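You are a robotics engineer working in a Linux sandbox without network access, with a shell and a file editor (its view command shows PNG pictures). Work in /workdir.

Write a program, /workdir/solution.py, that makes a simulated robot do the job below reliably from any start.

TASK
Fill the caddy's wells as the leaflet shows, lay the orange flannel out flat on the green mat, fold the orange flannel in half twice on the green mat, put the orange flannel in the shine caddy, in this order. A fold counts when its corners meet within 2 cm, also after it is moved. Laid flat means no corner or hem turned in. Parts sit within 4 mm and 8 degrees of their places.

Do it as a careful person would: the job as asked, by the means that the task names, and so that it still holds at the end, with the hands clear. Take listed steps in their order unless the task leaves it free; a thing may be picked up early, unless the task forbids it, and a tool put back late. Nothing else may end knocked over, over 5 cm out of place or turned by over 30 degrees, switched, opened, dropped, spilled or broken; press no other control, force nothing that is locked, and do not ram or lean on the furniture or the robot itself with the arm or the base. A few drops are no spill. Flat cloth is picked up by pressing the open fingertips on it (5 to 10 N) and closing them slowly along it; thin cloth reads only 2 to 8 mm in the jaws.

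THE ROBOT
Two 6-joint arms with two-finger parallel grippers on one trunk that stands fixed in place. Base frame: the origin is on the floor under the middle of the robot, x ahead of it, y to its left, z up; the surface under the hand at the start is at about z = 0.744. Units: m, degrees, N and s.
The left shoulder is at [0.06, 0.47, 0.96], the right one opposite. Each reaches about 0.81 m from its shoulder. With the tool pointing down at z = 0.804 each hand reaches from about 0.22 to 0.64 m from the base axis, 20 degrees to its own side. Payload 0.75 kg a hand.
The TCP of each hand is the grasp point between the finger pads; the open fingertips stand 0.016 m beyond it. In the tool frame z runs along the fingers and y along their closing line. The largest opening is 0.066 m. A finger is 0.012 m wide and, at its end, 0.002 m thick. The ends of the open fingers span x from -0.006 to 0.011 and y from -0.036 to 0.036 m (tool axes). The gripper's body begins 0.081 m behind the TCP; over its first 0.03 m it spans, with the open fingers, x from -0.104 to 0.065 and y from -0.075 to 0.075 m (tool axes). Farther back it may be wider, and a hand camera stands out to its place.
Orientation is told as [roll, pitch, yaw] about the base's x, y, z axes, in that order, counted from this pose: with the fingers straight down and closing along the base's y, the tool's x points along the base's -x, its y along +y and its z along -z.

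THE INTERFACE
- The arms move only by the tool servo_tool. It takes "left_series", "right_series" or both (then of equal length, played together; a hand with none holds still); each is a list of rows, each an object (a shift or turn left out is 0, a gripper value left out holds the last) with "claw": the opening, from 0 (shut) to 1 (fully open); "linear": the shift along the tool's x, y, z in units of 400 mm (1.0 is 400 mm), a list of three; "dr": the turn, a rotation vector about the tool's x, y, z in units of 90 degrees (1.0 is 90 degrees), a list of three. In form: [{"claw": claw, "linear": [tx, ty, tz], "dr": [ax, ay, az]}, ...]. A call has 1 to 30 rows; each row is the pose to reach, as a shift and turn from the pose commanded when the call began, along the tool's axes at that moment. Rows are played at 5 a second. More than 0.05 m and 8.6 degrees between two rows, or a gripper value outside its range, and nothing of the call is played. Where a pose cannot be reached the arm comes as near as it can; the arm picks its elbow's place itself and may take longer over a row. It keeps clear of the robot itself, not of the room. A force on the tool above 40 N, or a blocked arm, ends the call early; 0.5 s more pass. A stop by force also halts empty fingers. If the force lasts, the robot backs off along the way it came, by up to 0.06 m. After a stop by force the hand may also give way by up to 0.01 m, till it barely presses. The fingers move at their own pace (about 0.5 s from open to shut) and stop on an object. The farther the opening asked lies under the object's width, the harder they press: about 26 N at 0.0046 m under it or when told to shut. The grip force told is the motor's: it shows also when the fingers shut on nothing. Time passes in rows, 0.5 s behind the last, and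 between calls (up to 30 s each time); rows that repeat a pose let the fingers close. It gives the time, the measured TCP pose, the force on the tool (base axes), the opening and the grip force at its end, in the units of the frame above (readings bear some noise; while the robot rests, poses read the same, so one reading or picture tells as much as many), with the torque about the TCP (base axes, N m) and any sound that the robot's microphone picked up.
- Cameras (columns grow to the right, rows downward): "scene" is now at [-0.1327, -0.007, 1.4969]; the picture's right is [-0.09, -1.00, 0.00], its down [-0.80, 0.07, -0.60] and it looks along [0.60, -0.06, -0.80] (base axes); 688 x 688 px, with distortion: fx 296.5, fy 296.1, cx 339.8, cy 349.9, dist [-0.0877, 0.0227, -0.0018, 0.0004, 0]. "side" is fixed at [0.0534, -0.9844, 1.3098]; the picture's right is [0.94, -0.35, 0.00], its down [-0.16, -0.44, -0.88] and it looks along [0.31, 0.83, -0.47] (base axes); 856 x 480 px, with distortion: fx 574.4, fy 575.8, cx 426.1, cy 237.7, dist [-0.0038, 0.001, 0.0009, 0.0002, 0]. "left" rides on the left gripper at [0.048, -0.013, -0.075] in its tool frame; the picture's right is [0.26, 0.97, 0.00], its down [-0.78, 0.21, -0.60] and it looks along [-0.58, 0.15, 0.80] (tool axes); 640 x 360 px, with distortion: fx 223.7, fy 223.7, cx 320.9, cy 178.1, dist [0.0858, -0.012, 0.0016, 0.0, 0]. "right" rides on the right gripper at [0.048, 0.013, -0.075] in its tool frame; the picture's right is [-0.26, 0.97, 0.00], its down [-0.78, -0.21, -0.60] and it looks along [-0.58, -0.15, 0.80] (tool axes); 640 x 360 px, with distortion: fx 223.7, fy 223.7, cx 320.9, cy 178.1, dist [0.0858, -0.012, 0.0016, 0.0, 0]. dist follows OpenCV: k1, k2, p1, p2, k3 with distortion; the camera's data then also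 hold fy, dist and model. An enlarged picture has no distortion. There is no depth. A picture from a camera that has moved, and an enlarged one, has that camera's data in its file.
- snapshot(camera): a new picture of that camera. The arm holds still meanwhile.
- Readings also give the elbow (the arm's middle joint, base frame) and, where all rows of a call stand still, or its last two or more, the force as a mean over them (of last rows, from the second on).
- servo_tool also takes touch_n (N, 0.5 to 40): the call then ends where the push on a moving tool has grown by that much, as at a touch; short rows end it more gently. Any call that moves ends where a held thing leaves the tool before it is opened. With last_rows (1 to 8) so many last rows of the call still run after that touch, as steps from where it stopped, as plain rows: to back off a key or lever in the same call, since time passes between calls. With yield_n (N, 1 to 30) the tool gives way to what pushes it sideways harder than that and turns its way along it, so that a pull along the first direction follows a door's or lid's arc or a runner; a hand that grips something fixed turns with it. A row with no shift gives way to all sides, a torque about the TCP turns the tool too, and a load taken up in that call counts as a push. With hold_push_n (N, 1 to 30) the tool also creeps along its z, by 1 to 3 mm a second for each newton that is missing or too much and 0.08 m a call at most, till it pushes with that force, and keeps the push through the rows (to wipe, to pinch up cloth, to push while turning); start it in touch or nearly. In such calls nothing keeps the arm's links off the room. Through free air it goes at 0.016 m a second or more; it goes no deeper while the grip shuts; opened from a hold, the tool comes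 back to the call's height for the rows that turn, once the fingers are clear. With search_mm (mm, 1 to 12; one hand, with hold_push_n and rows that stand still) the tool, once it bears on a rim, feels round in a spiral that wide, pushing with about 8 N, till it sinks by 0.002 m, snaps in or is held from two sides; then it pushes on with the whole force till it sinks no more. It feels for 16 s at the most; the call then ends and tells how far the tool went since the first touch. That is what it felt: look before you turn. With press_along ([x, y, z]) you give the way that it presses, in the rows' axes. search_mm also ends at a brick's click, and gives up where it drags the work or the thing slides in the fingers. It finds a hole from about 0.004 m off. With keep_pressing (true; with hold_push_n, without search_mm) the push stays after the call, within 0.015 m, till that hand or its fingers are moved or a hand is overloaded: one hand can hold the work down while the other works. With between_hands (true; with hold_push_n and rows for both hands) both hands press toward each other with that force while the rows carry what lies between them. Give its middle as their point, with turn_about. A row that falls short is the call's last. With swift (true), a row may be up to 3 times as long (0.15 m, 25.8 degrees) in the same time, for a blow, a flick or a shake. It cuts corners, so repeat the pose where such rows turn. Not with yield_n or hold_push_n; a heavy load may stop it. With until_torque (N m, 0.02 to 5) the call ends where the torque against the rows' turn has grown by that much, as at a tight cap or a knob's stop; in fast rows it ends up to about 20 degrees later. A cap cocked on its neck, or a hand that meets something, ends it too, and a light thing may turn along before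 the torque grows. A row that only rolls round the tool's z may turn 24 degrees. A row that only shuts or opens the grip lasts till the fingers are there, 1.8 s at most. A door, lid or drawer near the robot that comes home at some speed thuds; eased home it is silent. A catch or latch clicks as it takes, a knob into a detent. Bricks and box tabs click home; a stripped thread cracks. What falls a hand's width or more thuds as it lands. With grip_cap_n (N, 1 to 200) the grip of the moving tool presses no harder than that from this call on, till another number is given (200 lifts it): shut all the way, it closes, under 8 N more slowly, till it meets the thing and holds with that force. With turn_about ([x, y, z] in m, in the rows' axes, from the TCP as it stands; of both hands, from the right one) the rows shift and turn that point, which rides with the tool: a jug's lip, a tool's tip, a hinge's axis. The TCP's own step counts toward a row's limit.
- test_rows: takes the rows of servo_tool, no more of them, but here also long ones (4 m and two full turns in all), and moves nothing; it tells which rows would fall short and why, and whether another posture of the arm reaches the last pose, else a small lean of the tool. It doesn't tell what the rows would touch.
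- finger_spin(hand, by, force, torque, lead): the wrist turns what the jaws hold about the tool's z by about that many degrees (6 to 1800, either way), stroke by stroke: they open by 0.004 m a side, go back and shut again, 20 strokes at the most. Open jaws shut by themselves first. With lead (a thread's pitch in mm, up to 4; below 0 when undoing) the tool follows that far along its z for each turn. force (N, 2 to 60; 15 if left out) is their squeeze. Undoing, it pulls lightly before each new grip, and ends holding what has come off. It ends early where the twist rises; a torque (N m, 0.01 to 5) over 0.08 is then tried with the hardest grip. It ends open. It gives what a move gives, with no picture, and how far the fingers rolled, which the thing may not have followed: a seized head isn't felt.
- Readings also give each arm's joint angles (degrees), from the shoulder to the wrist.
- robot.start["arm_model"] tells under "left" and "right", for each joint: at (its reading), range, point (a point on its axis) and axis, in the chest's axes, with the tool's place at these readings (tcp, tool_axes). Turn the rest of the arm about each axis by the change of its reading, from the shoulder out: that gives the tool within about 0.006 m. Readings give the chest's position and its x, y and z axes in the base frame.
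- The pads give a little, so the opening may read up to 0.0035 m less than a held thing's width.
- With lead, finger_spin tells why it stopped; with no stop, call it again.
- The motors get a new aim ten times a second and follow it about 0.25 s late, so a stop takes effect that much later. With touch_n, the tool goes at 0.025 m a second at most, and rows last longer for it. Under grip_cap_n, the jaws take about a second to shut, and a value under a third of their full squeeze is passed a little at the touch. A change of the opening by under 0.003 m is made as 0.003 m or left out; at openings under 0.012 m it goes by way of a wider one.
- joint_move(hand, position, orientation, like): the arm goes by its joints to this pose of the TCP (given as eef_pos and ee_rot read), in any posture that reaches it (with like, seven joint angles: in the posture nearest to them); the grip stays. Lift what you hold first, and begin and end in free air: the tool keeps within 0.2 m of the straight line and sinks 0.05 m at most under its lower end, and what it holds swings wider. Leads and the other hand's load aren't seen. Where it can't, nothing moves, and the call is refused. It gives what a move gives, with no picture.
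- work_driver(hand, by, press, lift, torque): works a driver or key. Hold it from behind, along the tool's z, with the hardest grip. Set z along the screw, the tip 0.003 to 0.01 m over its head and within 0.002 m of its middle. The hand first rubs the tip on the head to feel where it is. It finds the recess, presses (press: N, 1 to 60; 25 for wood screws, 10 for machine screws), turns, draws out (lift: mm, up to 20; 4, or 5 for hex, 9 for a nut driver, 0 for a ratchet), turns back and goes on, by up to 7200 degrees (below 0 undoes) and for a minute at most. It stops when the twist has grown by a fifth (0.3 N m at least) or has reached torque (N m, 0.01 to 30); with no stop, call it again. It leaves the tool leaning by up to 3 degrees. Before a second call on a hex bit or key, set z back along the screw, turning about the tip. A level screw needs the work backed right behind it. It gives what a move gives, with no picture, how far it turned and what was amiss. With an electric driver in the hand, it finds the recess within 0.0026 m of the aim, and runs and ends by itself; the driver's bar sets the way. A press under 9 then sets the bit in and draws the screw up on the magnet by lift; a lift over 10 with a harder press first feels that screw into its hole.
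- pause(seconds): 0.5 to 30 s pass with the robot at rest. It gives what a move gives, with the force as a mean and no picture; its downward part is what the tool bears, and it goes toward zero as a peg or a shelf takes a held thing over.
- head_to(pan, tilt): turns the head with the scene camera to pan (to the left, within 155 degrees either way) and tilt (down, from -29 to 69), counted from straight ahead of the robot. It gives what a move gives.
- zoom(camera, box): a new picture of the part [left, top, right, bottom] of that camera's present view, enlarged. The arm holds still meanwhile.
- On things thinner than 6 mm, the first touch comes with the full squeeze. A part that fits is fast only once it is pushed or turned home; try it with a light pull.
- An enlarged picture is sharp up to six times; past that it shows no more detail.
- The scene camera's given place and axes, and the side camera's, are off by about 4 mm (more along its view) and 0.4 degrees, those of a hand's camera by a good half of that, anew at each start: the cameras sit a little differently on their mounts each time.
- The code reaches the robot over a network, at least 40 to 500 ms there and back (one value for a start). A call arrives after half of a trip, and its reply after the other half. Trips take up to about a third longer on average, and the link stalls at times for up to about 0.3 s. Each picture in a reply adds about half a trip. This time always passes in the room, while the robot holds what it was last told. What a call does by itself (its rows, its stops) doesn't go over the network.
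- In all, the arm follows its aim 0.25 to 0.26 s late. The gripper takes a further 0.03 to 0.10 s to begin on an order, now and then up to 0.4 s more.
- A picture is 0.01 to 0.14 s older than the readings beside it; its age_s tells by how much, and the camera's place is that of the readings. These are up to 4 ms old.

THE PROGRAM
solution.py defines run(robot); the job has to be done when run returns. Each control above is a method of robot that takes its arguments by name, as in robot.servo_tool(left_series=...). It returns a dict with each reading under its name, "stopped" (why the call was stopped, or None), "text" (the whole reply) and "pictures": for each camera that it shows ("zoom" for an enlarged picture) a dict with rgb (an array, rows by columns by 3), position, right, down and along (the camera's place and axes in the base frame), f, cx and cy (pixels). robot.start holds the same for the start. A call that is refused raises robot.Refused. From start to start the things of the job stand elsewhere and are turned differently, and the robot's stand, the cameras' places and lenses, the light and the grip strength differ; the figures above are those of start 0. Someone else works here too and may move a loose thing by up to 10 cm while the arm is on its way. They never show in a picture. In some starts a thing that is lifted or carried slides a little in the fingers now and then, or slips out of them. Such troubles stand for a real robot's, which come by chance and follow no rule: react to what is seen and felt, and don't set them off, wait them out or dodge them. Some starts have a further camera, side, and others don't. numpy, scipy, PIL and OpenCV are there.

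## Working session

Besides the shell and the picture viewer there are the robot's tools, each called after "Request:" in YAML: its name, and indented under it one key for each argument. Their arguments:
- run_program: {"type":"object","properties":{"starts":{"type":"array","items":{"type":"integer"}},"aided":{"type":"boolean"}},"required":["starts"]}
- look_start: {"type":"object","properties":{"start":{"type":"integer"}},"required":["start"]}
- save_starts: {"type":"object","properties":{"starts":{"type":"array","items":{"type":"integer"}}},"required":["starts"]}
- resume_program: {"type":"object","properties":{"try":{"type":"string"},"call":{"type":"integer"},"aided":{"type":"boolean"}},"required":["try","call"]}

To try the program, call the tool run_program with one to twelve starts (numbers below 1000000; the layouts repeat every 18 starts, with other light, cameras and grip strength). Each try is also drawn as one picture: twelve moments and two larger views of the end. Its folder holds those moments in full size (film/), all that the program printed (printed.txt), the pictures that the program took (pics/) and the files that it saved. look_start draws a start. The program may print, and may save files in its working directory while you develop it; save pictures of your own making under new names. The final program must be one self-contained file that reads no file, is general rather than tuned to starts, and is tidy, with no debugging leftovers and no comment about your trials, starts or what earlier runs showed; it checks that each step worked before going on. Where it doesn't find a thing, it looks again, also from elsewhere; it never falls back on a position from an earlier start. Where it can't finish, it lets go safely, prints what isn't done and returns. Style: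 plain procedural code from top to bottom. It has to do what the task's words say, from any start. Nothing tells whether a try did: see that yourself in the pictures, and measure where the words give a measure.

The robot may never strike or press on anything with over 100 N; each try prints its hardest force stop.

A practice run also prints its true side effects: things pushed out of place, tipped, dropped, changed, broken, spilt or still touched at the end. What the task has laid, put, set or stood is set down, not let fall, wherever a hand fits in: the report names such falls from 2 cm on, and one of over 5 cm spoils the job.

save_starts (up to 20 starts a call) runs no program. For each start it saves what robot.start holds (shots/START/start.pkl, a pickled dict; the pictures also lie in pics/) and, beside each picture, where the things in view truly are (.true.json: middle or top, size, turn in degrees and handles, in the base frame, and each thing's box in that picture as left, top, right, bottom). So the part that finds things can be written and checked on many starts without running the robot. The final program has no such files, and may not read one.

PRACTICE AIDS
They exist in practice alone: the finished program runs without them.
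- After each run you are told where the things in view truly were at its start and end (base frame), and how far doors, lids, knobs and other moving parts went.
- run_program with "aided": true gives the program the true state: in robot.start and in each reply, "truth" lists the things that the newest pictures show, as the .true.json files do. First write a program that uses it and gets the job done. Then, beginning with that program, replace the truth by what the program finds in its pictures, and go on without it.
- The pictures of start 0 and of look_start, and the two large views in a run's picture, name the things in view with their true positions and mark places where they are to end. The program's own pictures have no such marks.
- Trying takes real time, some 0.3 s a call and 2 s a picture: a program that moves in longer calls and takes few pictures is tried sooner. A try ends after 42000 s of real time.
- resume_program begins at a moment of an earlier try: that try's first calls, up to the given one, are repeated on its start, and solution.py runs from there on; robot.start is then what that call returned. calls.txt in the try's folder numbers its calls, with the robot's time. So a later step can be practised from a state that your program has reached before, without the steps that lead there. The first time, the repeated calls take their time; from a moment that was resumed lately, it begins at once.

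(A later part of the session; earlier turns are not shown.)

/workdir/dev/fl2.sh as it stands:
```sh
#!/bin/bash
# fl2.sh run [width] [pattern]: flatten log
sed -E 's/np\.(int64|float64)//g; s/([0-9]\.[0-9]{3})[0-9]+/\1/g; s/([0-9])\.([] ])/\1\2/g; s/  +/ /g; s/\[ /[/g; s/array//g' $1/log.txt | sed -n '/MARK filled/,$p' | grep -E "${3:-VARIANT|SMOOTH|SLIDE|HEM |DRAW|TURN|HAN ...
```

```bash
cd /workdir && cat dev/50_*.py dev/60_*.py
```

```text
# ---------------------------------------------------------------- laying the flannel flat

def work_place():
    """The frame on the mat where the flannel is to lie: as near the middle between the arms as the mat allows."""
    wanted = to_frame(state["mat"], [0.445, 0.0, 0.0])
    return np.r_[from_frame(state["mat"], np.clip(wanted, (-0.02, -0.03, 0.0), (0.042, 0.03, 0.0)))[:2], state["mat"][2]]


def landing():
    """The frame at the middle of the flannel's near hem, when it lies at that place."""
    return np.r_[from_frame(work_place(), [-FLANNEL / 2, 0.0, 0.0])[:2], state["mat"][2]]


def lane():
    """The frame at which both hands take a hem best, clear of the caddy and of the bench's edge."""
    return np.array([landing()[0], max(landing()[1], 0.0), state["mat"][2]])


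def is_flat(flannel):
    dents = np.abs(flannel["dents"][:, 12:-12]).max()
    log("FLAT? dents %.3f gaps %.3f tucks %.3f" % (dents, flannel["gaps"].max(), flannel["tucks"].max()))
    return (max(dents, flannel["gaps"].max()) < SPREAD and flannel["tucks"].max() < 0.013
            and flannel["sides"].min() > 0.955 * FLANNEL and flannel["area"] > 0.98 * FLANNEL ** 2)


def lies_on_mat(flannel):
    return np.abs(to_frame(state["mat"], flannel["box"])[:, :2]).max() < MAT_HALF + 0.007


def trail(hand):
    """Lifts the held flannel till it hangs free and trails it to the left, between the arms."""
    point, end = held_point(hand), np.array([lane()[0] + 0.06, 0.18 + lane()[1] if hand == "left" else 0.15, 0.0])
    start, facing = at_height([end[0], max(end[1] - 0.45, state["mat"][1] - 0.15)], 0.0), -SIDE[hand] * math.pi / 2
    rolls = [wrapped(angle - bearing(outward(hand, place))) for angle, place in ((facing_of(hand), point), (facing, start))]
    path = []
    for share, z in ((0.0, 0.86), (0.1, 1.0), (0.3, 1.12), (0.6, 1.13), (1.0, 1.11)):
        place = at_height(point + share * (start - point), z)
        path.append(carrying(hand, place, bearing(outward(hand, place)) + rolls[0] + share * (rolls[1] - rolls[0])))
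    follow({hand: path}, step=0.04)
    follow({hand: [carrying(hand, at_height(start + share * (end - start), MAT_Z + height), facing)
                   for share, height in ((0.3, 0.3), (0.58, 0.23), (0.82, 0.11), (0.93, 0.035), (1.0, 0.012))]}, step=0.03)


def release():
    """Lays down whatever the hands hold and clears them away."""
    held = [hand for hand in HANDS if 0.001 < opening(hand) < 0.015]
    if len(held) == 1 and held_point(held[0])[2] > MAT_Z + 0.06:
        park([other(held[0])])
        trail(held[0])
    if held:
        let_go(held)
    park(HANDS)


def hang_out(flannel):
    """One hand lifts the flannel by a place as far from its middle as it can reach, and trails it between the arms."""
    depths = cv2.distanceTransform(flannel["mask"].astype(np.uint8), cv2.DIST_L2, 3) * CELL
    points = flannel["grid"][::6, ::6][depths[::6, ::6] > 0.015]
    for point in points[np.argsort(-np.linalg.norm(points - flannel["middle"], axis=1))]:
        hand, in_caddy = "left" if point[1] > 0 else "right", to_frame(state["caddy"], point)
        if np.all(np.abs(in_caddy - TRAY_MIDDLE)[:2] < 0.07) or np.any(np.abs(in_caddy[:2]) > CADDY_HALF + 0.03):
            pose = pressing(hand, point, bearing(outward(hand, point)))
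            if pose is not None:
                log("HANG OUT", hand, point)
                approach({hand: pose})
                if pinch({hand: pose}, {hand: np.zeros(3)}, HEM_WIDTH):
                    trail(hand)
                return
    raise Trouble("the flannel is out of reach")


def draw(hem):
    """One hand pinches a hem toward its leading end and pulls it to the lane. False if no hand can do that."""
    side = "left" if hem[len(hem) // 2][1] > lane()[1] else "right"
    target = at_height([max(lane()[0] + 0.025, 0.33), lane()[1] - SIDE[side] * 0.04], MAT_Z + 0.03)
    for share, hand in itertools.product((0.22, 0.12, 0.0, -0.15), (side, other(side))):
        point, inward = spot = hem_spot(hem, round(len(hem) * (0.5 + SIDE[side] * share)))
        if np.linalg.norm((target - point)[:2]) < 0.05 or level(target - point) @ inward > 0.4:
            continue
        pose = hem_grip(hand, spot, point + SIDE[hand] * np.cross(inward, UP), 0)
        if pose is not None:
            log("DRAW", hand, point, "%.0f" % math.degrees(bearing(inward)), target)
            if pinch_hem({hand: pose}, {hand: spot}):
                facing = lane()[2] - SIDE[hand] * math.pi / 2 - SIDE[side] * 0.17
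                follow({hand: [carrying(hand, at_height(point + 0.1 * (target - point), target[2]), facing_of(hand)),
                               carrying(hand, target, facing), carrying(hand, target - 0.014 * UP, facing)]}, step=0.02)
                go(goals([hand]), -HEM_WIDTH / 2 * heading(lane()[2]), step=0.005, jaws=HEM_WIDTH)
                go(goals([hand]), 0.06 * UP, step=0.02)
            return True
    return False


def turn_over(hem):
    """Both hands lift the flannel by the ends of a hem and lay it down away from the robot. False if they have no room."""
    gaps = round(SIDE_GAP / CELL) + np.array([0, 15, 30])
    for (first, last), hands in itertools.product(sorted(itertools.product(gaps, gaps), key=sum), (HANDS, HANDS[::-1])):
        spots = dict(zip(hands, (hem_spot(hem, first), hem_spot(hem, len(hem) - 1 - last))))
        poses = hem_grips(spots) if spots["left"][0][1] > spots["right"][0][1] - 0.05 else None
        if poses is not None:
            course = np.r_[hem[first:len(hem) - last:25], [hem[-1 - last]]]
            span = min(np.linalg.norm(np.diff(course, axis=0), axis=1).sum(), FLANNEL - 2 * SIDE_GAP)
            place = landing() if len(hem) * CELL > 0.8 * FLANNEL else lane()
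            log("TURN", hands[0], first, last, len(hem), np.ravel([spots[h][0][:2] for h in hands]), "span %.3f" % span)
            if lift_by_hem(poses, spots, span, place):
                lay_out(land_hem(place, span, (0.0, 0.012))[1], span)
            return True
    return False


def open_out(flannel):
    """Turns the flannel over by a likely hem, or draws a much likelier one within reach. False if neither can be done."""
    moves = [(weight * score, action, hem) for score, hem in find_hems(flannel)[:4] for weight, action in ((1.0, turn_over), (0.4, draw))]
    return any(action(hem) for _, action, hem in sorted(moves, key=lambda move: -move[0]))


def lay_flat():
    """Works on the flannel until it lies flat on the mat, and gives its map."""
    best, idle = 0.0, 0
    for count in range(STYLE["rounds"]):
        flannel = seen("look round%d" % count)[0]
        flat = is_flat(flannel)
        if flat and lies_on_mat(flannel):
            return flannel
        best, idle = max(best, flannel["area"]), 0 if flannel["area"] > min(1.05 * best, 0.8 * FLANNEL ** 2) else idle + 1
        if idle == 4 or not (flat and slide_flannel(flannel, work_place()) or open_out(flannel)):
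            best = 0.0
            hang_out(flannel)
        release()
    raise Trouble("the flannel would not lie flat")


# ---------------------------------------------------------------- folding

def folding_hand():
    """The hand that makes the second fold, from its own side."""
    return "right" if state["mat"][1] < 0 else "left"


def fold_place():
    """The frame at the middle of the open edge of the doubled flannel: on the mat, where the hands reach it best."""
    room = MAT_HALF - np.array([FLANNEL / 4 + 0.025, FLANNEL / 2 + 0.015, 0.0])
    middle = np.clip(to_frame(state["mat"], [0.38, 0.075 * SIDE[folding_hand()], 0.0]), -room, room)
    return np.r_[from_frame(state["mat"], middle - [FLANNEL / 4, 0, 0])[:2], state["mat"][2]]


def first_fold(flannel):
    """Both hands take the near hem, lay the flannel down away from the robot and bring that hem back onto the other."""
    spots, place = near_spots(flannel), fold_place()
    poses, span = hem_grips(spots), line_of(spots["left"][0], spots["right"][0])[2]
    if poses is None:
        slide_flannel(flannel, work_place()) or open_out(flannel)
    elif lift_by_hem(poses, spots, span, place):
        free, track = land_hem(place, span, (0.0, 0.007, -0.005, 0.014))
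        if free is None:
            lay_out(track, span)
            return
        mark("free")
        carry_hem(free, [(0.1, 0.07), (0.065, 0.042), (0.038, 0.028), (0.018, 0.018)], span, 0.014)
        settle(HANDS, 0.001, 2)
        go(hem_hold(free, 0.018 - HEM_WIDTH / 2, 0.018, span), step=0.004, jaws=HEM_WIDTH)
        go(goals(HANDS), 0.045 * UP, step=0.02)


def is_doubled(flannel):
    """Whether the flannel lies folded once on the mat. The upper layer's stripe shows where its hem lies."""
    depths = stripe_depths(flannel, *flannel["box"][1:3])
    log("DOUBLED", depths)
    return (flannel["gaps"].max() < 0.018 and np.abs(flannel["sides"][::2] - FLANNEL - 0.005).max() < 0.016
            and np.abs(flannel["sides"][1::2] - FLANNEL / 2 - 0.005).max() < 0.014
            and np.abs(depths - FIRST_STRIPE).max() < 0.018)


def open_corner(flannel):
    """Where the four corners of the twice folded flannel meet, and the way from there to its middle."""
    corner = flannel["box"][1 if folding_hand() == "right" else 2]
    return corner, level(flannel["box"].mean(0) - corner)


def second_fold(flannel):
    """One hand pinches both layers of the short hem on its side, near the open corner, and carries it onto the other."""
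    hand = folding_hand()
    corner, closed, target, beside = (flannel["box"][k] for k in ((2, 3, 1, 0) if hand == "right" else (1, 0, 2, 3)))
    start, end = corner + 0.04 * unit(closed - corner), target + 0.04 * unit(beside - target)
    way, facing = level(end - start), bearing(closed - corner)
    gather, roll = STYLE["pinch2"]
    width = gather + 0.01
    pose = pressing(hand, start + (gather - width / 2) * way, facing, 0, roll * way)
    if pose is None:
        return

    def over(share, height, beyond=0.0):
        point = (1 - share) * (start + gather * way) + share * (end - (gather + 0.005) * way) + beyond * way
        return carrying(hand, at_height(point, MAT_Z + height), facing)

    approach({hand: pose})
    if not pinch({hand: pose}, {hand: (width / 2 + 0.001) * way}, width, 10.0, 0.02 * UP + 0.015 * way):
        return
    go({hand: over(0.25, 0.068)}, step=0.015)
    share = covered(corner + 0.02 * heading(facing) + 0.03 * way)
    log("THICK %.4f covered %.2f" % (thickness(hand), share)); cloth("lifted")
    if share > 0.3:
        follow({hand: [over(0.1, 0.035), over(0.0, 0.014, -0.012)]}, step=0.015)
        go({hand: over(0.0, 0.014, -0.012 - width / 2)}, step=0.004, jaws=width)
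        go(goals([hand]), 0.06 * UP, step=0.02)
        return
    follow({hand: [over(0.45, 0.095), over(0.6, 0.09), over(0.8, 0.062), over(0.95, 0.032), over(1.0, 0.018)]}, step=0.015)
    settle([hand], 0.001, 2)
    go({hand: over(1.0, 0.012)})
    peek([hand], "laid")
    go({hand: over(1.0, 0.012, width / 2)}, step=0.004, jaws=width)
    peek([hand], "opened")
    follow({hand: [over(1.0, 0.012, width / 2 + 0.02), over(1.0, 0.012, width / 2 + 0.04)]}, step=0.007)
    peek([hand], "swept")
    go({hand: over(1.0, 0.08, width / 2 + 0.04)}, step=0.02)
    park([hand])
    flannel = seen("look carried")[0]
    corner, inward = open_corner(flannel)
    pat("right", corner + 0.028 * inward, bearing(outward("right", corner)))


def is_quartered(flannel):
    return flannel["gaps"].max() < 0.018 and np.abs(flannel["sides"] - FLANNEL / 2 - 0.005).max() < 0.02
```

```bash
cd /workdir && cat dev/70_*.py dev/80_*.py
```

```text
# ---------------------------------------------------------------- putting the flannel in the caddy

TRAY_MIDDLE = np.array([0.04, 0.0, 0.0])  # in the caddy's frame
TRAY_HALF = np.array([0.0975, 0.115])
STOW_WAY = heading(-math.pi / 4)  # from the middle of the tray toward the flannel's corners, in the caddy's frame
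STRADDLE = 0.026  # how far inside its open corner the folded flannel is gripped


def covered(point):
    """The share of the mat round a point that the flannel covers, as the scene camera sees it."""
    view = scene_zoom(corners_of(np.r_[point[:2], 0.0], (0.06, 0.06), CLOTH_Z))
    VIEWS[-1][1]["tag"] = "look near"
    return np.mean(tints_at(view, level_grid(point - 0.012, point + 0.012, CELL, CLOTH_Z))[0] > 0.6)


def flannel_in_tray():
    """The points that the folded flannel covers in the caddy's frame, or None if it doesn't lie within the tray."""
    view = find_caddy([])
    VIEWS[-1][1]["tag"] = "look tray"
    grid = level_grid(TRAY_MIDDLE[:2] - TRAY_HALF - 0.01, TRAY_MIDDLE[:2] + TRAY_HALF + 0.03, CELL, TRAY_Z + 0.01)
    red, _, blue = np.moveaxis(sample(log_colours(view), project(view, from_frame(state["caddy"], grid))), -1, 0)
    glow = 1.5 * red - 0.5 * blue
    glow -= np.percentile(glow, 92)
    found = patches(opened(glow > -0.33, 5), 0.15 * FLANNEL ** 2 / CELL ** 2)
    points = grid[filled(found[0])] if found else None
    if points is not None:
        log("TRAY area %.2f" % (len(points) * CELL ** 2 / FLANNEL ** 2), np.abs(points - TRAY_MIDDLE)[:, :2].max(0), cv2.minAreaRect(points[:, :2].astype(np.float32))[1])
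    if points is None or max(cv2.minAreaRect(points[:, :2].astype(np.float32))[1]) > 0.19:
        return None
    return points if np.all(np.abs(points - TRAY_MIDDLE)[:, :2] < TRAY_HALF + 0.015) else None


def take_packet(flannel, facing, push):
    """The right hand takes all four corners between its fingers. False, with the hand clear, if a layer stays behind."""
    corner, inward = open_corner(flannel)
    pose = pressing("right", corner + STRADDLE * inward, facing)
    if pose is None:
        return False
    approach({"right": pose})
    if pinch({"right": pose}, {"right": np.zeros(3)}, FULL_OPENING, push):
        go({"right": pose}, 0.042 * UP + 0.022 * inward, step=0.012)
        share = covered(corner + 0.01 * inward)
        log("THICK", thickness("right"), share); cloth("up")
        if share < 0.1:
            return True
        go({"right": pose}, 0.01 * UP, step=0.012)
    let_go(["right"])
    pat("right", corner + 0.02 * inward, facing)
    return False


def stow(flannel, push):
    """Trails the folded flannel into the tray by its corners. False if the right hand did not get them."""
    corner, inward = open_corner(flannel)
    backward = math.pi * (folding_hand() == "right")
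    if not take_packet(flannel, bearing(inward) + backward, push):
        return False
    facing = state["caddy"][2] + bearing(-STOW_WAY) + backward

    def over_tray(reach, height):
        return carrying("right", from_frame(state["caddy"], TRAY_MIDDLE + reach * STOW_WAY + (TRAY_Z + height) * UP), facing)

    above = carrying("right", at_height(corner + 0.11 * inward, MAT_Z + 0.15), facing_of("right"))
    follow({"right": [above, shifted(above, 0.09 * UP), over_tray(-0.1, 0.24)]}, step=0.025)
    peek(["right"], "hang")
    follow({"right": [over_tray(*stage) for stage in ((-0.1, 0.19), (-0.05, 0.15), (0.01, 0.1), (0.05, 0.05), (0.067, 0.02), (0.07, 0.01))]}, step=0.015)
    peek(["right"], "laid")
    set_jaws({"right": 0.045}, 5)
    go(goals(["right"]), 0.12 * UP, step=0.015)
    return True


def put_away(flannel):
    """Puts the twice folded flannel in the tray and presses its corners down. False if it has come undone."""
    for push in (11.0, 14.0, 17.0):
        find_caddy([])
        stowed = stow(flannel, push)
        park(HANDS)
        if stowed:
            points = flannel_in_tray()
            cloth("stowed"); log("PAIRS", pairs(cloth_now())); mark("stowed")
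            if points is not None:
                corner = points[np.argsort(points @ STOW_WAY)[-60:]].mean(0)
                pat("right", from_frame(state["caddy"], corner - 0.015 * STOW_WAY), state["caddy"][2] + bearing(STOW_WAY))
                park(HANDS)
            return points is not None and flannel_in_tray() is not None
        flannel = seen("look missed")[0]
        if not is_quartered(flannel):
            break
    return False


# ---------------------------------------------------------------- the job

def carry_out(step, flannel, as_before, as_wanted):
    """Repeats a step while the flannel still lies as before. Gives its map once it lies as wanted, else None."""
    for _ in range(4):
        step(flannel)
        release()
        flannel = seen("look " + step.__name__)[0]
        if as_wanted(flannel):
            return flannel
        if not as_before(flannel):
            break
    return None


def fold_and_put_away(undone):
    """Lays the flannel flat, folds it twice and puts it in the caddy. Where a step spoils it, all begins again."""
    for _ in range(STYLE["tries"]):
        undone[:] = STEPS[1:]
        flannel = lay_flat()
        undone[:] = STEPS[2:]
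        flannel = carry_out(first_fold, flannel, is_flat, is_doubled)
        flannel = flannel and carry_out(second_fold, flannel, is_doubled, is_quartered)
        if flannel:
            undone[:] = STEPS[3:]
            if put_away(flannel):
                undone.clear()
                return
    raise Trouble("the folds did not hold")


STEPS = ("fill the caddy's wells", "lay the flannel flat on the mat", "fold it twice", "put it in the caddy")
```

```bash
cd /workdir && for s in 3 5 11 28 35 12; do echo "== $s"; dev/fl2.sh runs/076_start$s 120 "VARIANT|SLIDE|DRAW|TURN|HANG OUT|CLOTH (look (first|second|carried|missed)|stowed|up)|SHORT|STOP|REFUS|FREE|THICK|PAIRS|DOUBLED|TRAY|FLAT"; done
```

```text
== 3
237 VARIANT 0.018 (0.048, 2.0)
239 FLAT? dents 0.079 gaps 0.043 tucks 0.033
239 DRAW left [0.544 0.197 0.745 ] 75 [0.335 -0.04 0.774 ]
257 FLAT? dents 0.017 gaps 0.007 tucks 0.008
257 TURN left 18 18 266 [0.276 0.128 0.324 -0.088] span 0.226
273 FREE [-0.007 0.150 -0.003 -0.121] flaw 0.003
277 FREE [-0.017 0.134 -0.012 -0.138] flaw 0.003
283 FLAT? dents 0.003 gaps 0.006 tucks 0.004
299 FREE [-0.001 0.129 0.004 -0.146] flaw 0.004
307 first_fold A 0.537 S [279 149 276 134] G [8 9 1 0] N 6 [6 1 4 -2 3 5 276] 0.5
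307 PAIRS [3 19 270 271 273 275]
307 DOUBLED [0.064 0.068 0.068]
321 THICK 0.003 covered 0.00
333 carried A 0.280 S [135 145 145 143] G [1 6 6 2] N 89 [4 5 1 -2 -1 7 143] 0.26
333 PAIRS [15 18 19 20 26 32]
343 second_fold A 0.281 S [136 145 146 144] G [1 5 6 2] N 88 [4 5 2 -2 -1 7 144] 0.26
343 PAIRS [16 16 17 18 22 29]
359 THICK 0.004 0.0
359 CLOTH up 0.2
368 TRAY area 0.17 [0.075 0.079 ] (0.149, 0.135)
368 CLOTH stowed 0.2
368 PAIRS [13 17 22 28 30 35]
379 TRAY area 0.18 [0.084 0.079 ] (0.148, 0.141)
379 PAIRS [5 20 21 24 32 35]
== 5
210 VARIANT 0.03 (0.03, 3.0)
212 FLAT? dents 0.034 gaps 0.036 tucks 0.035
212 DRAW left [0.535 0.330 0.745 ] 41 [0.335 -0.004 0.774 ]
230 FLAT? dents 0.025 gaps 0.042 tucks 0.011
230 TURN left 18 18 258 [0.269 0.136 0.350 -0.058] span 0.217
246 FREE [0.035 0.166 0.038 -0.102] flaw 0.006
250 FREE [0.008 0.142 -0.002 -0.131] flaw 0.006
256 FLAT? dents 0.013 gaps 0.007 tucks 0.004
256 TURN left 18 18 267 [0.332 0.150 0.324 -0.077 ] span 0.228
272 FREE [-0.014 0.121 -0.004 -0.151] flaw 0.004
276 FREE [-0.029 0.135 -0.017 -0.137] flaw 0.004
282 FLAT? dents 0.005 gaps 0.007 tucks 0.004
298 FREE [0.004 0.124 0.022 -0.149] flaw 0.005
302 FREE [-0.003 0.138 0.013 -0.136] flaw 0.006
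310 first_fold A 0.515 S [280 149 274 126] G [5 15 2 3] N 16 [10 3 8 -10 -12 -16 274] 0.48
310 PAIRS [9 23 245 252 264 271]
310 DOUBLED [0.057 0.054 0.048]
324 THICK 0.003 covered 0.00
336 carried A 0.268 S [140 156 136 126] G [7 12 7 1] N 90 [9 14 13 30 17 10 141] 0.25
336 PAIRS [13 22 27 28 28 34]
347 second_fold A 0.269 S [138 155 138 128] G [7 11 10 3] N 90 [9 13 10 30 18 12 141] 0.26
347 PAIRS [17 19 21 22 28 35]
361 THICK 0.004 0.0
361 CLOTH up 0.18
369 TRAY area 0.22 [0.082 0.077 ] (0.140, 0.140)
369 CLOTH stowed 0.25
369 PAIRS [15 18 18 19 20 20]
380 TRAY area 0.23 [0.078 0.077 ] (0.141, 0.141)
380 PAIRS [15 16 18 19 21 27]
== 11
213 VARIANT 0.018 (0.048, 2.0)
215 FLAT? dents 0.033 gaps 0.032 tucks 0.037
215 DRAW left [0.484 0.370 0.745 ] 37 [0.335 -0.039 0.774 ]
233 FLAT? dents 0.019 gaps 0.014 tucks 0.026
233 DRAW left [0.293 -0.011 0.745 ] 48 [0.335 -0.039 0.774 ]
249 FLAT? dents 0.030 gaps 0.018 tucks 0.020
249 TURN left 18 33 268 [0.363 0.21 0.243 0.031] span 0.215
278 FLAT? dents 0.028 gaps 0.016 tucks 0.008
278 TURN left 18 18 252 [0.367 0.207 0.241 0.035] span 0.214
290 STOP row 2 (right hand): the held thing left the tool; the commanded pose is now the measured one
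305 FREE [0.000 0.139 -0.028 -0.130] flaw 0.003
313 FLAT? dents 0.022 gaps 0.037 tucks 0.012
313 TURN left 18 18 269 [0.315 0.113 0.299 -0.114 ] span 0.229
329 FREE [0.000 0.150 -0.011 -0.123] flaw 0.005
333 FREE [-0.010 0.136 -0.021 -0.137] flaw 0.005
339 FLAT? dents 0.007 gaps 0.005 tucks 0.003
355 FREE [-0.005 0.123 0.001 -0.151] flaw 0.004
359 FREE [-0.011 0.136 -0.005 -0.138] flaw 0.004
367 first_fold A 0.516 S [283 126 276 140] G [1 1 3 2] N 10 [2 2 2 -10 -7 -4 276] 0.47
367 PAIRS [3 18 263 266 269 272]
367 DOUBLED [0.053 0.057 0.061]
381 THICK 0.004 covered 0.00
393 carried A 0.283 S [137 151 143 141] G [5 9 2 1] N 89 [6 1 2 13 9 8 143] 0.26
393 PAIRS [13 18 29 36 40 41]
404 second_fold A 0.285 S [136 150 143 144] G [5 9 0 1] N 89 [6 1 1 13 10 9 143] 0.26
404 PAIRS [13 17 18 20 26 30]
420 THICK 0.004 0.0
420 CLOTH up 0.2
428 TRAY area 0.20 [0.083 0.079 ] (0.142, 0.139)
428 CLOTH stowed 0.22
428 PAIRS [10 16 26 31 35 36]
439 TRAY area 0.20 [0.082 0.079 ] (0.144, 0.137)
439 PAIRS [13 20 25 28 34 36]
== 28
210 VARIANT 0.03 (0.048, 2.0)
212 FLAT? dents 0.079 gaps 0.035 tucks 0.023
212 DRAW left [0.614 0.142 0.745 ] 40 [0.363 -0.04 0.774 ]
229 FLAT? dents 0.079 gaps 0.072 tucks 0.031
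229 TURN left 18 18 263 [0.545 0.093 0.329 0.083 ] span 0.222
247 FREE [0.001 0.137 -0.015 -0.131] flaw 0.004
253 FLAT? dents 0.005 gaps 0.002 tucks 0.005
269 FREE [-0.003 0.140 0 -0.129] flaw 0.004
277 first_fold A 0.531 S [280 140 270 141] G [2 5 2 4] N 7 [3 6 4 -5 -3 -7 275] 0.49
277 PAIRS [10 11 258 262 266 270]
277 DOUBLED [0.061 0.062 0.058]
289 THICK 0.003 covered 0.00
301 carried A 0.266 S [139 139 135 141] G [4 1 8 0] N 93 [3 7 4 7 8 12 137] 0.26
301 PAIRS [8 13 14 20 24 28]
312 second_fold A 0.269 S [139 142 136 140] G [4 0 7 1] N 93 [1 6 3 9 9 12 138] 0.26
312 PAIRS [5 8 9 13 14 16]
328 THICK 0.004 0.0
328 CLOTH up 0.19
337 TRAY area 0.20 [0.083 0.091 ] (0.141, 0.154)
337 CLOTH stowed 0.22
337 PAIRS [9 15 15 16 19 22]
348 TRAY area 0.22 [0.085 0.087 ] (0.140, 0.157)
348 PAIRS [11 17 17 17 21 28]
== 35
259 VARIANT 0.03 (0.03, 3.0)
261 FLAT? dents 0.079 gaps 0.055 tucks 0.046
261 DRAW left [0.532 0.151 0.745 ] 48 [0.375 -0.04 0.774 ]
279 FLAT? dents 0.079 gaps 0.051 tucks 0.041
279 TURN left 18 18 246 [0.328 0.114 0.357 -0.076] span 0.202
295 FREE [-0.006 0.132 0.023 -0.120] flaw 0.020
299 FREE [-0.011 0.131 0.004 -0.096] flaw 0.029
305 FLAT? dents 0.019 gaps 0.023 tucks 0.037
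305 TURN left 18 18 263 [0.364 0.004 0.413 -0.203] span 0.223
321 FREE [-0.014 0.124 -0.005 -0.150] flaw 0.004
325 FREE [-0.017 0.140 -0.004 -0.135] flaw 0.004
331 FLAT? dents 0.003 gaps 0.006 tucks 0.003
345 FREE [-0.004 0.131 0.009 -0.140] flaw 0.008
353 first_fold A 0.525 S [280 139 278 135] G [3 8 11 1] N 12 [7 12 7 -2 -1 -2 279] 0.51
353 PAIRS [9 16 261 266 272 276]
353 DOUBLED [0.062 0.064 0.062]
367 THICK 0.002 covered 0.99
373 second_fold A 0.518 S [280 140 269 136] G [2 9 8 4] N 9 [9 9 7 -1 0 0 277] 0.5
373 PAIRS [11 16 256 262 270 276]
373 DOUBLED [0.063 0.065 0.066]
387 THICK 0.003 covered 0.00
399 carried A 0.276 S [138 137 144 146] G [5 8 3 1] N 89 [8 3 5 -2 0 15 143] 0.27
399 PAIRS [9 10 16 27 27 29]
410 second_fold A 0.279 S [139 137 144 147] G [4 5 3 1] N 88 [5 3 2 -1 1 14 144] 0.27
410 PAIRS [4 6 9 21 24 27]
421 STOP row 10 (right hand): the held thing left the tool; the commanded pose is now the measured one
423 STOP row 5 (right hand): the held thing left the tool; the commanded pose is now the measured one
425 STOP row 8 (right hand): the held thing left the tool; the commanded pose is now the measured one
432 THICK 0.006 0.0
432 CLOTH up 0.2
442 TRAY area 0.19 [0.079 0.085 ] (0.143, 0.155)
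442 CLOTH stowed 0.21
442 PAIRS [14 15 17 18 23 25]
453 TRAY area 0.20 [0.079 0.079 ] (0.133, 0.154)
453 PAIRS [8 14 16 20 23 29]
== 12
224 VARIANT 0.018 (0.048, 2.0)
226 FLAT? dents 0.018 gaps 0.028 tucks 0.034
226 DRAW left [0.459 0.217 0.745 ] 46 [0.33 -0.04 0.774]
241 FLAT? dents 0.079 gaps 0.043 tucks 0.012
241 TURN left 18 18 206 [0.315 0.078 0.313 -0.081 ] span 0.162
263 FLAT? dents 0.079 gaps 0.047 tucks 0.028
263 TURN left 18 18 277 [0.571 0.124 0.377 0.026] span 0.234
278 STOP row 3 (right hand): the held thing left the tool; the commanded pose is now the measured one
288 FLAT? dents 0.079 gaps 0.138 tucks 0.046
288 TURN left 18 18 260 [0.295 0.049 0.322 -0.140] span 0.214
310 FLAT? dents 0.019 gaps 0.028 tucks 0.043
310 TURN left 18 18 156 [0.411 0.089 0.366 -0.013] span 0.115
326 FREE [0.076 0.085 -0.011 -0.075] flaw 0.061
330 FREE [0.013 0.084 -0.016 -0.083 ] flaw 0.070
336 FLAT? dents 0.018 gaps 0.016 tucks 0.032
336 TURN left 18 18 266 [0.333 -0.081 0.557 -0.084] span 0.226
354 FREE [0.018 0.140 -0.004 -0.122 ] flaw 0.012
360 FLAT? dents 0.010 gaps 0.016 tucks 0.006
374 FLAT? dents 0.006 gaps 0.016 tucks 0.006
374 TURN left 18 18 270 [0.303 0.068 0.301 -0.159] span 0.229
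390 FREE [0.007 0.138 -0.001 -0.130] flaw 0.011
396 FLAT? dents 0.006 gaps 0.015 tucks 0.006
412 FREE [0.011 0.156 -0.017 -0.115] flaw 0.005
416 FREE [0.008 0.130 -0.010 -0.140] flaw 0.004
424 first_fold A 0.519 S [280 135 273 137] G [3 3 2 2] N 4 [2 4 2 1 4 3 276] 0.51
424 PAIRS [16 25 259 259 270 272]
424 DOUBLED [0.066 0.068 0.067]
438 THICK 0.003 covered 0.00
449 carried A 0.279 S [141 151 140 138] G [13 7 0 1] N 91 [6 1 1 4 3 5 140] 0.27
449 PAIRS [25 26 27 29 33 50]
460 second_fold A 0.280 S [141 151 141 137] G [13 6 1 1] N 90 [7 1 1 5 3 5 141] 0.27
460 PAIRS [22 22 25 25 28 45]
476 THICK 0.004 0.0
476 CLOTH up 0.21
485 TRAY area 0.20 [0.086 0.132 ] (0.138, 0.199)
485 CLOTH stowed 0.32
485 PAIRS [20 32 44 228 237 252]
```

```bash
cd /workdir && cat dev/dbg.py | head -120; cat dev/peeks.py
```

```text
import pickle, time, copy, base64, zlib
CALLS = []
VIEWS = []
MARKS = {}
BASE = [0]
_command = command
def command(name, **arguments):
    try:
        reply = _command(name, **arguments)
    except state["robot"].Refused as e:
        log("REFUSED", name, str(e)[:200]); raise
    if reply.get("truth"):
        state.setdefault("truth", {}).update({t["name"]: t for t in reply["truth"]})
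    CALLS.append((name, arguments, {k: v for k, v in reply.items() if k not in ("pictures",)}))
    if reply.get("stopped"): log("STOPPED", name, str(reply["stopped"])[:150])
    for m in re.findall(r"\w+ hand out of reach.*", reply.get("text", "")): log("SHORT", m[:5], m[55:160])
    return reply
def _keep(f):
    def g(*a, **k):
        v = f(*a, **k); VIEWS.append((len(CALLS), dict({k: x for k, x in v.items() if k != "rgb"}, truth=dict(state.get("truth", {}))))); return v
    return g
hand_view, scene_zoom, scene_view = _keep(hand_view), _keep(scene_zoom), _keep(scene_view)
def log(*a):
    with np.printoptions(precision=4, suppress=True, linewidth=250), open("log.txt", "a") as f:
        print(BASE[0] + len(CALLS), "t%.0f" % state["readings"]["clock"], *a, file=f)
def thing(name):
    return state.get("truth", {}).get(name) or [t for t in state["robot"].start["truth"] if t["name"] == name][0]
def show(hand, tag=""):
    p, R = hand_pose(hand); g, G = state["goal"][hand]; r = state["readings"]
    log(tag, hand, p, "miss", np.round((p - g) * 1000, 1), np.round(np.degrees(turn_between(G, R)), 1), "F", r[hand + "_wrist_force"], "w", r[hand + "_grip_width"], r[hand + "_finger_force"])
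def _plain():
    s = {k: v for k, v in state.items() if k not in ("robot", "lens", "readings")}
    s["lens"] = dict({k: v for k, v in state["lens"].items() if k not in ("rgb", "colours")}, shape=state["lens"]["rgb"].shape)
    s["readings"] = {k: v for k, v in state["readings"].items() if k not in ("pictures", "text", "truth")}
    return copy.deepcopy(s)
def mark(name):
    MARKS[name] = (BASE[0] + len(CALLS), _plain()); log("MARK", name); dump()
def restore(robot):
    n, s = pickle.loads(zlib.decompress(base64.b64decode(SAVED)))
    BASE[0] = n; state["push"] = {h: 0.0 for h in HANDS}; state["astray"] = set(); state.update(s); state["robot"] = robot
    state["lens"]["rgb"] = np.zeros(state["lens"]["shape"], np.uint8)
    log("RESTORED", robot.start.get("clock"))
def dump():
    pickle.dump((CALLS, VIEWS, _plain()), open("log.pkl", "wb")); pickle.dump(MARKS, open("marks.pkl", "wb"))
def guarded(f):
    def run(robot):
        try:
            f(robot)
        except Exception:
            import traceback
            log(traceback.format_exc()); print(traceback.format_exc().splitlines()[-1][-80:])
        dump()
    return run
def prepare(robot):
    begin(robot)
    key = tuple(round(float(v), 2) for v in (state["lens"]["f"], state["lens"]["cx"]))
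    known = [v for k, v in pickle.loads(zlib.decompress(base64.b64decode(CACHE))).items() if k[-2:] == key]
    park(HANDS)
    if known:
        state.update(known[0])
        for hand in HANDS: state["goal"][hand] = hand_pose(hand)
        log("cached calibration")
    else:
        survey()
        for hand in HANDS:
            calibrate(hand); park([hand])
        mark("calibrated")
def cloth(tag=""):
    t = thing("orange flannel"); c = np.array(t["own_corners"])
    log("CLOTH", tag, t["lies_open"], t["own_corners"], "top", t["top_z"], "sides", np.linalg.norm(c - np.roll(c, 1, 0), axis=1))
    return c + np.r_[state["mat"][:2] - thing("green mat")["top"][:2], 0]
def cloth_now():
    return np.array(thing("orange flannel")["own_corners"])
def look(tag, centre=None, r=0.22):
    m = state["mat"] if centre is None else centre
    scene_zoom(corners_of([m[0], m[1], 0], (r, r), MAT_Z if centre is None else centre[2]))
    return cloth(tag)
STYLE = {"rounds": 9, "tries": 1, "gap": 0.018, "pinch2": (0.03, 3.0)}
PEEK = set()
def pairs(c): return np.round(1000 * np.sort([np.linalg.norm(a - b) for i, a in enumerate(c) for b in c[:i]]))
def seen(tag):
    f = look_at_flannel(); VIEWS[-1][1]["tag"] = tag
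    c = cloth("%s A %.3f S %s G %s N %.0f %s" % (tag, f["area"] / FLANNEL ** 2, np.round(f["sides"] * 1000), np.round(f["gaps"] * 1000), 1000 * near_hem(f, state["mat"][2])[2], state["why"]))
    mark(tag + "." * sum(k.rstrip(".") == tag for k in MARKS))
    if "fold" in tag or "carried" in tag or "missed" in tag: log("PAIRS", pairs(c))
    return f, c
def peek(hands, tag):
    for hand in hands:
        if tag in ("push", "shut", "up", "laid", "opened", "swept"):
            r = state["readings"]; g = state["goal"][hand]
            log("  ", tag, hand, tips_of(hand), "miss", np.round((hand_pose(hand)[0] - g[0]) * 1000, 1), "lean %.0f" % math.degrees(math.acos(min(-g[1][2, 2], 1))), "Fz", r[hand + "_wrist_force"][2], "w", r[hand + "_grip_width"], r[hand + "_finger_force"])
        if tag in PEEK and tag not in ("hang", "laid", "opened"): hand_view(hand, (140, 30, 500, 270)); VIEWS[-1][1]["tag"] = "s " + tag + " " + hand
    if tag in ("down", "opened") and "both" in PEEK:
        state["lens"] = state["lens"]; scene_zoom(corners_of([0.38, 0, 0], (0.01, 0.01), MAT_Z)); cloth(tag)
    if tag in PEEK and tag in ("hang", "laid", "opened"):
        m = np.mean([tips_of(h) for h in hands], 0); m[2] = (m[2] + MAT_Z) / 2
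        scene_zoom(corners_of([m[0], m[1], 0], (0.2 if tag == "hang" else 0.12,) * 2, m[2])); VIEWS[-1][1]["tag"] = "look " + tag; cloth(tag)
# peeks.py cols width tags(comma) run:from-to ... : montage of tagged views
exec(open('dev/load.py').read())
cols,w,tags=int(sys.argv[1]),int(sys.argv[2]),sys.argv[3].split(','); ims=[]
for a in sys.argv[4:]:
    run,_,rng=a.partition(':'); lo,hi=map(int,rng.split('-')) if rng else (0,1e9)
    calls,views,st=load_run(run)
    for v in views:
        n=int(os.path.basename(v['file']).split('_')[0])
        if lo<=n<=hi and v.get('tag','').startswith(tuple(tags)):
            im=v['rgb']; h=int(w*im.shape[0]/im.shape[1]); im=cv2.resize(im,(w,h),interpolation=cv2.INTER_AREA)
            cv2.putText(im,'%d:%d %s'%(num(run),n,v.get('tag','')),(2,12),0,.42,(255,255,0),1,cv2.LINE_AA); ims.append(im)
rows=[ims[i:i+cols] for i in range(0,len(ims),cols)]; out=[]
for r in rows:
    h=max(i.shape[0] for i in r); row=np.zeros((h,w*cols,3),np.uint8)
    for j,i in enumerate(r): row[:i.shape[0],j*w:j*w+w]=i
    out.append(row)
saveim('pics/m.png',np.vstack(out))
```

```bash
cd /workdir && python3 dev/peeks.py 6 300 "look first,look laid,look opened,look carried,look second,look tray" runs/076_start3 runs/076_start5 runs/076_start11 runs/076_start28 && python3 -c "
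from PIL import Image; print(Image.open('pics/m.png').size)"
```

```text
(1800, 1800)
```

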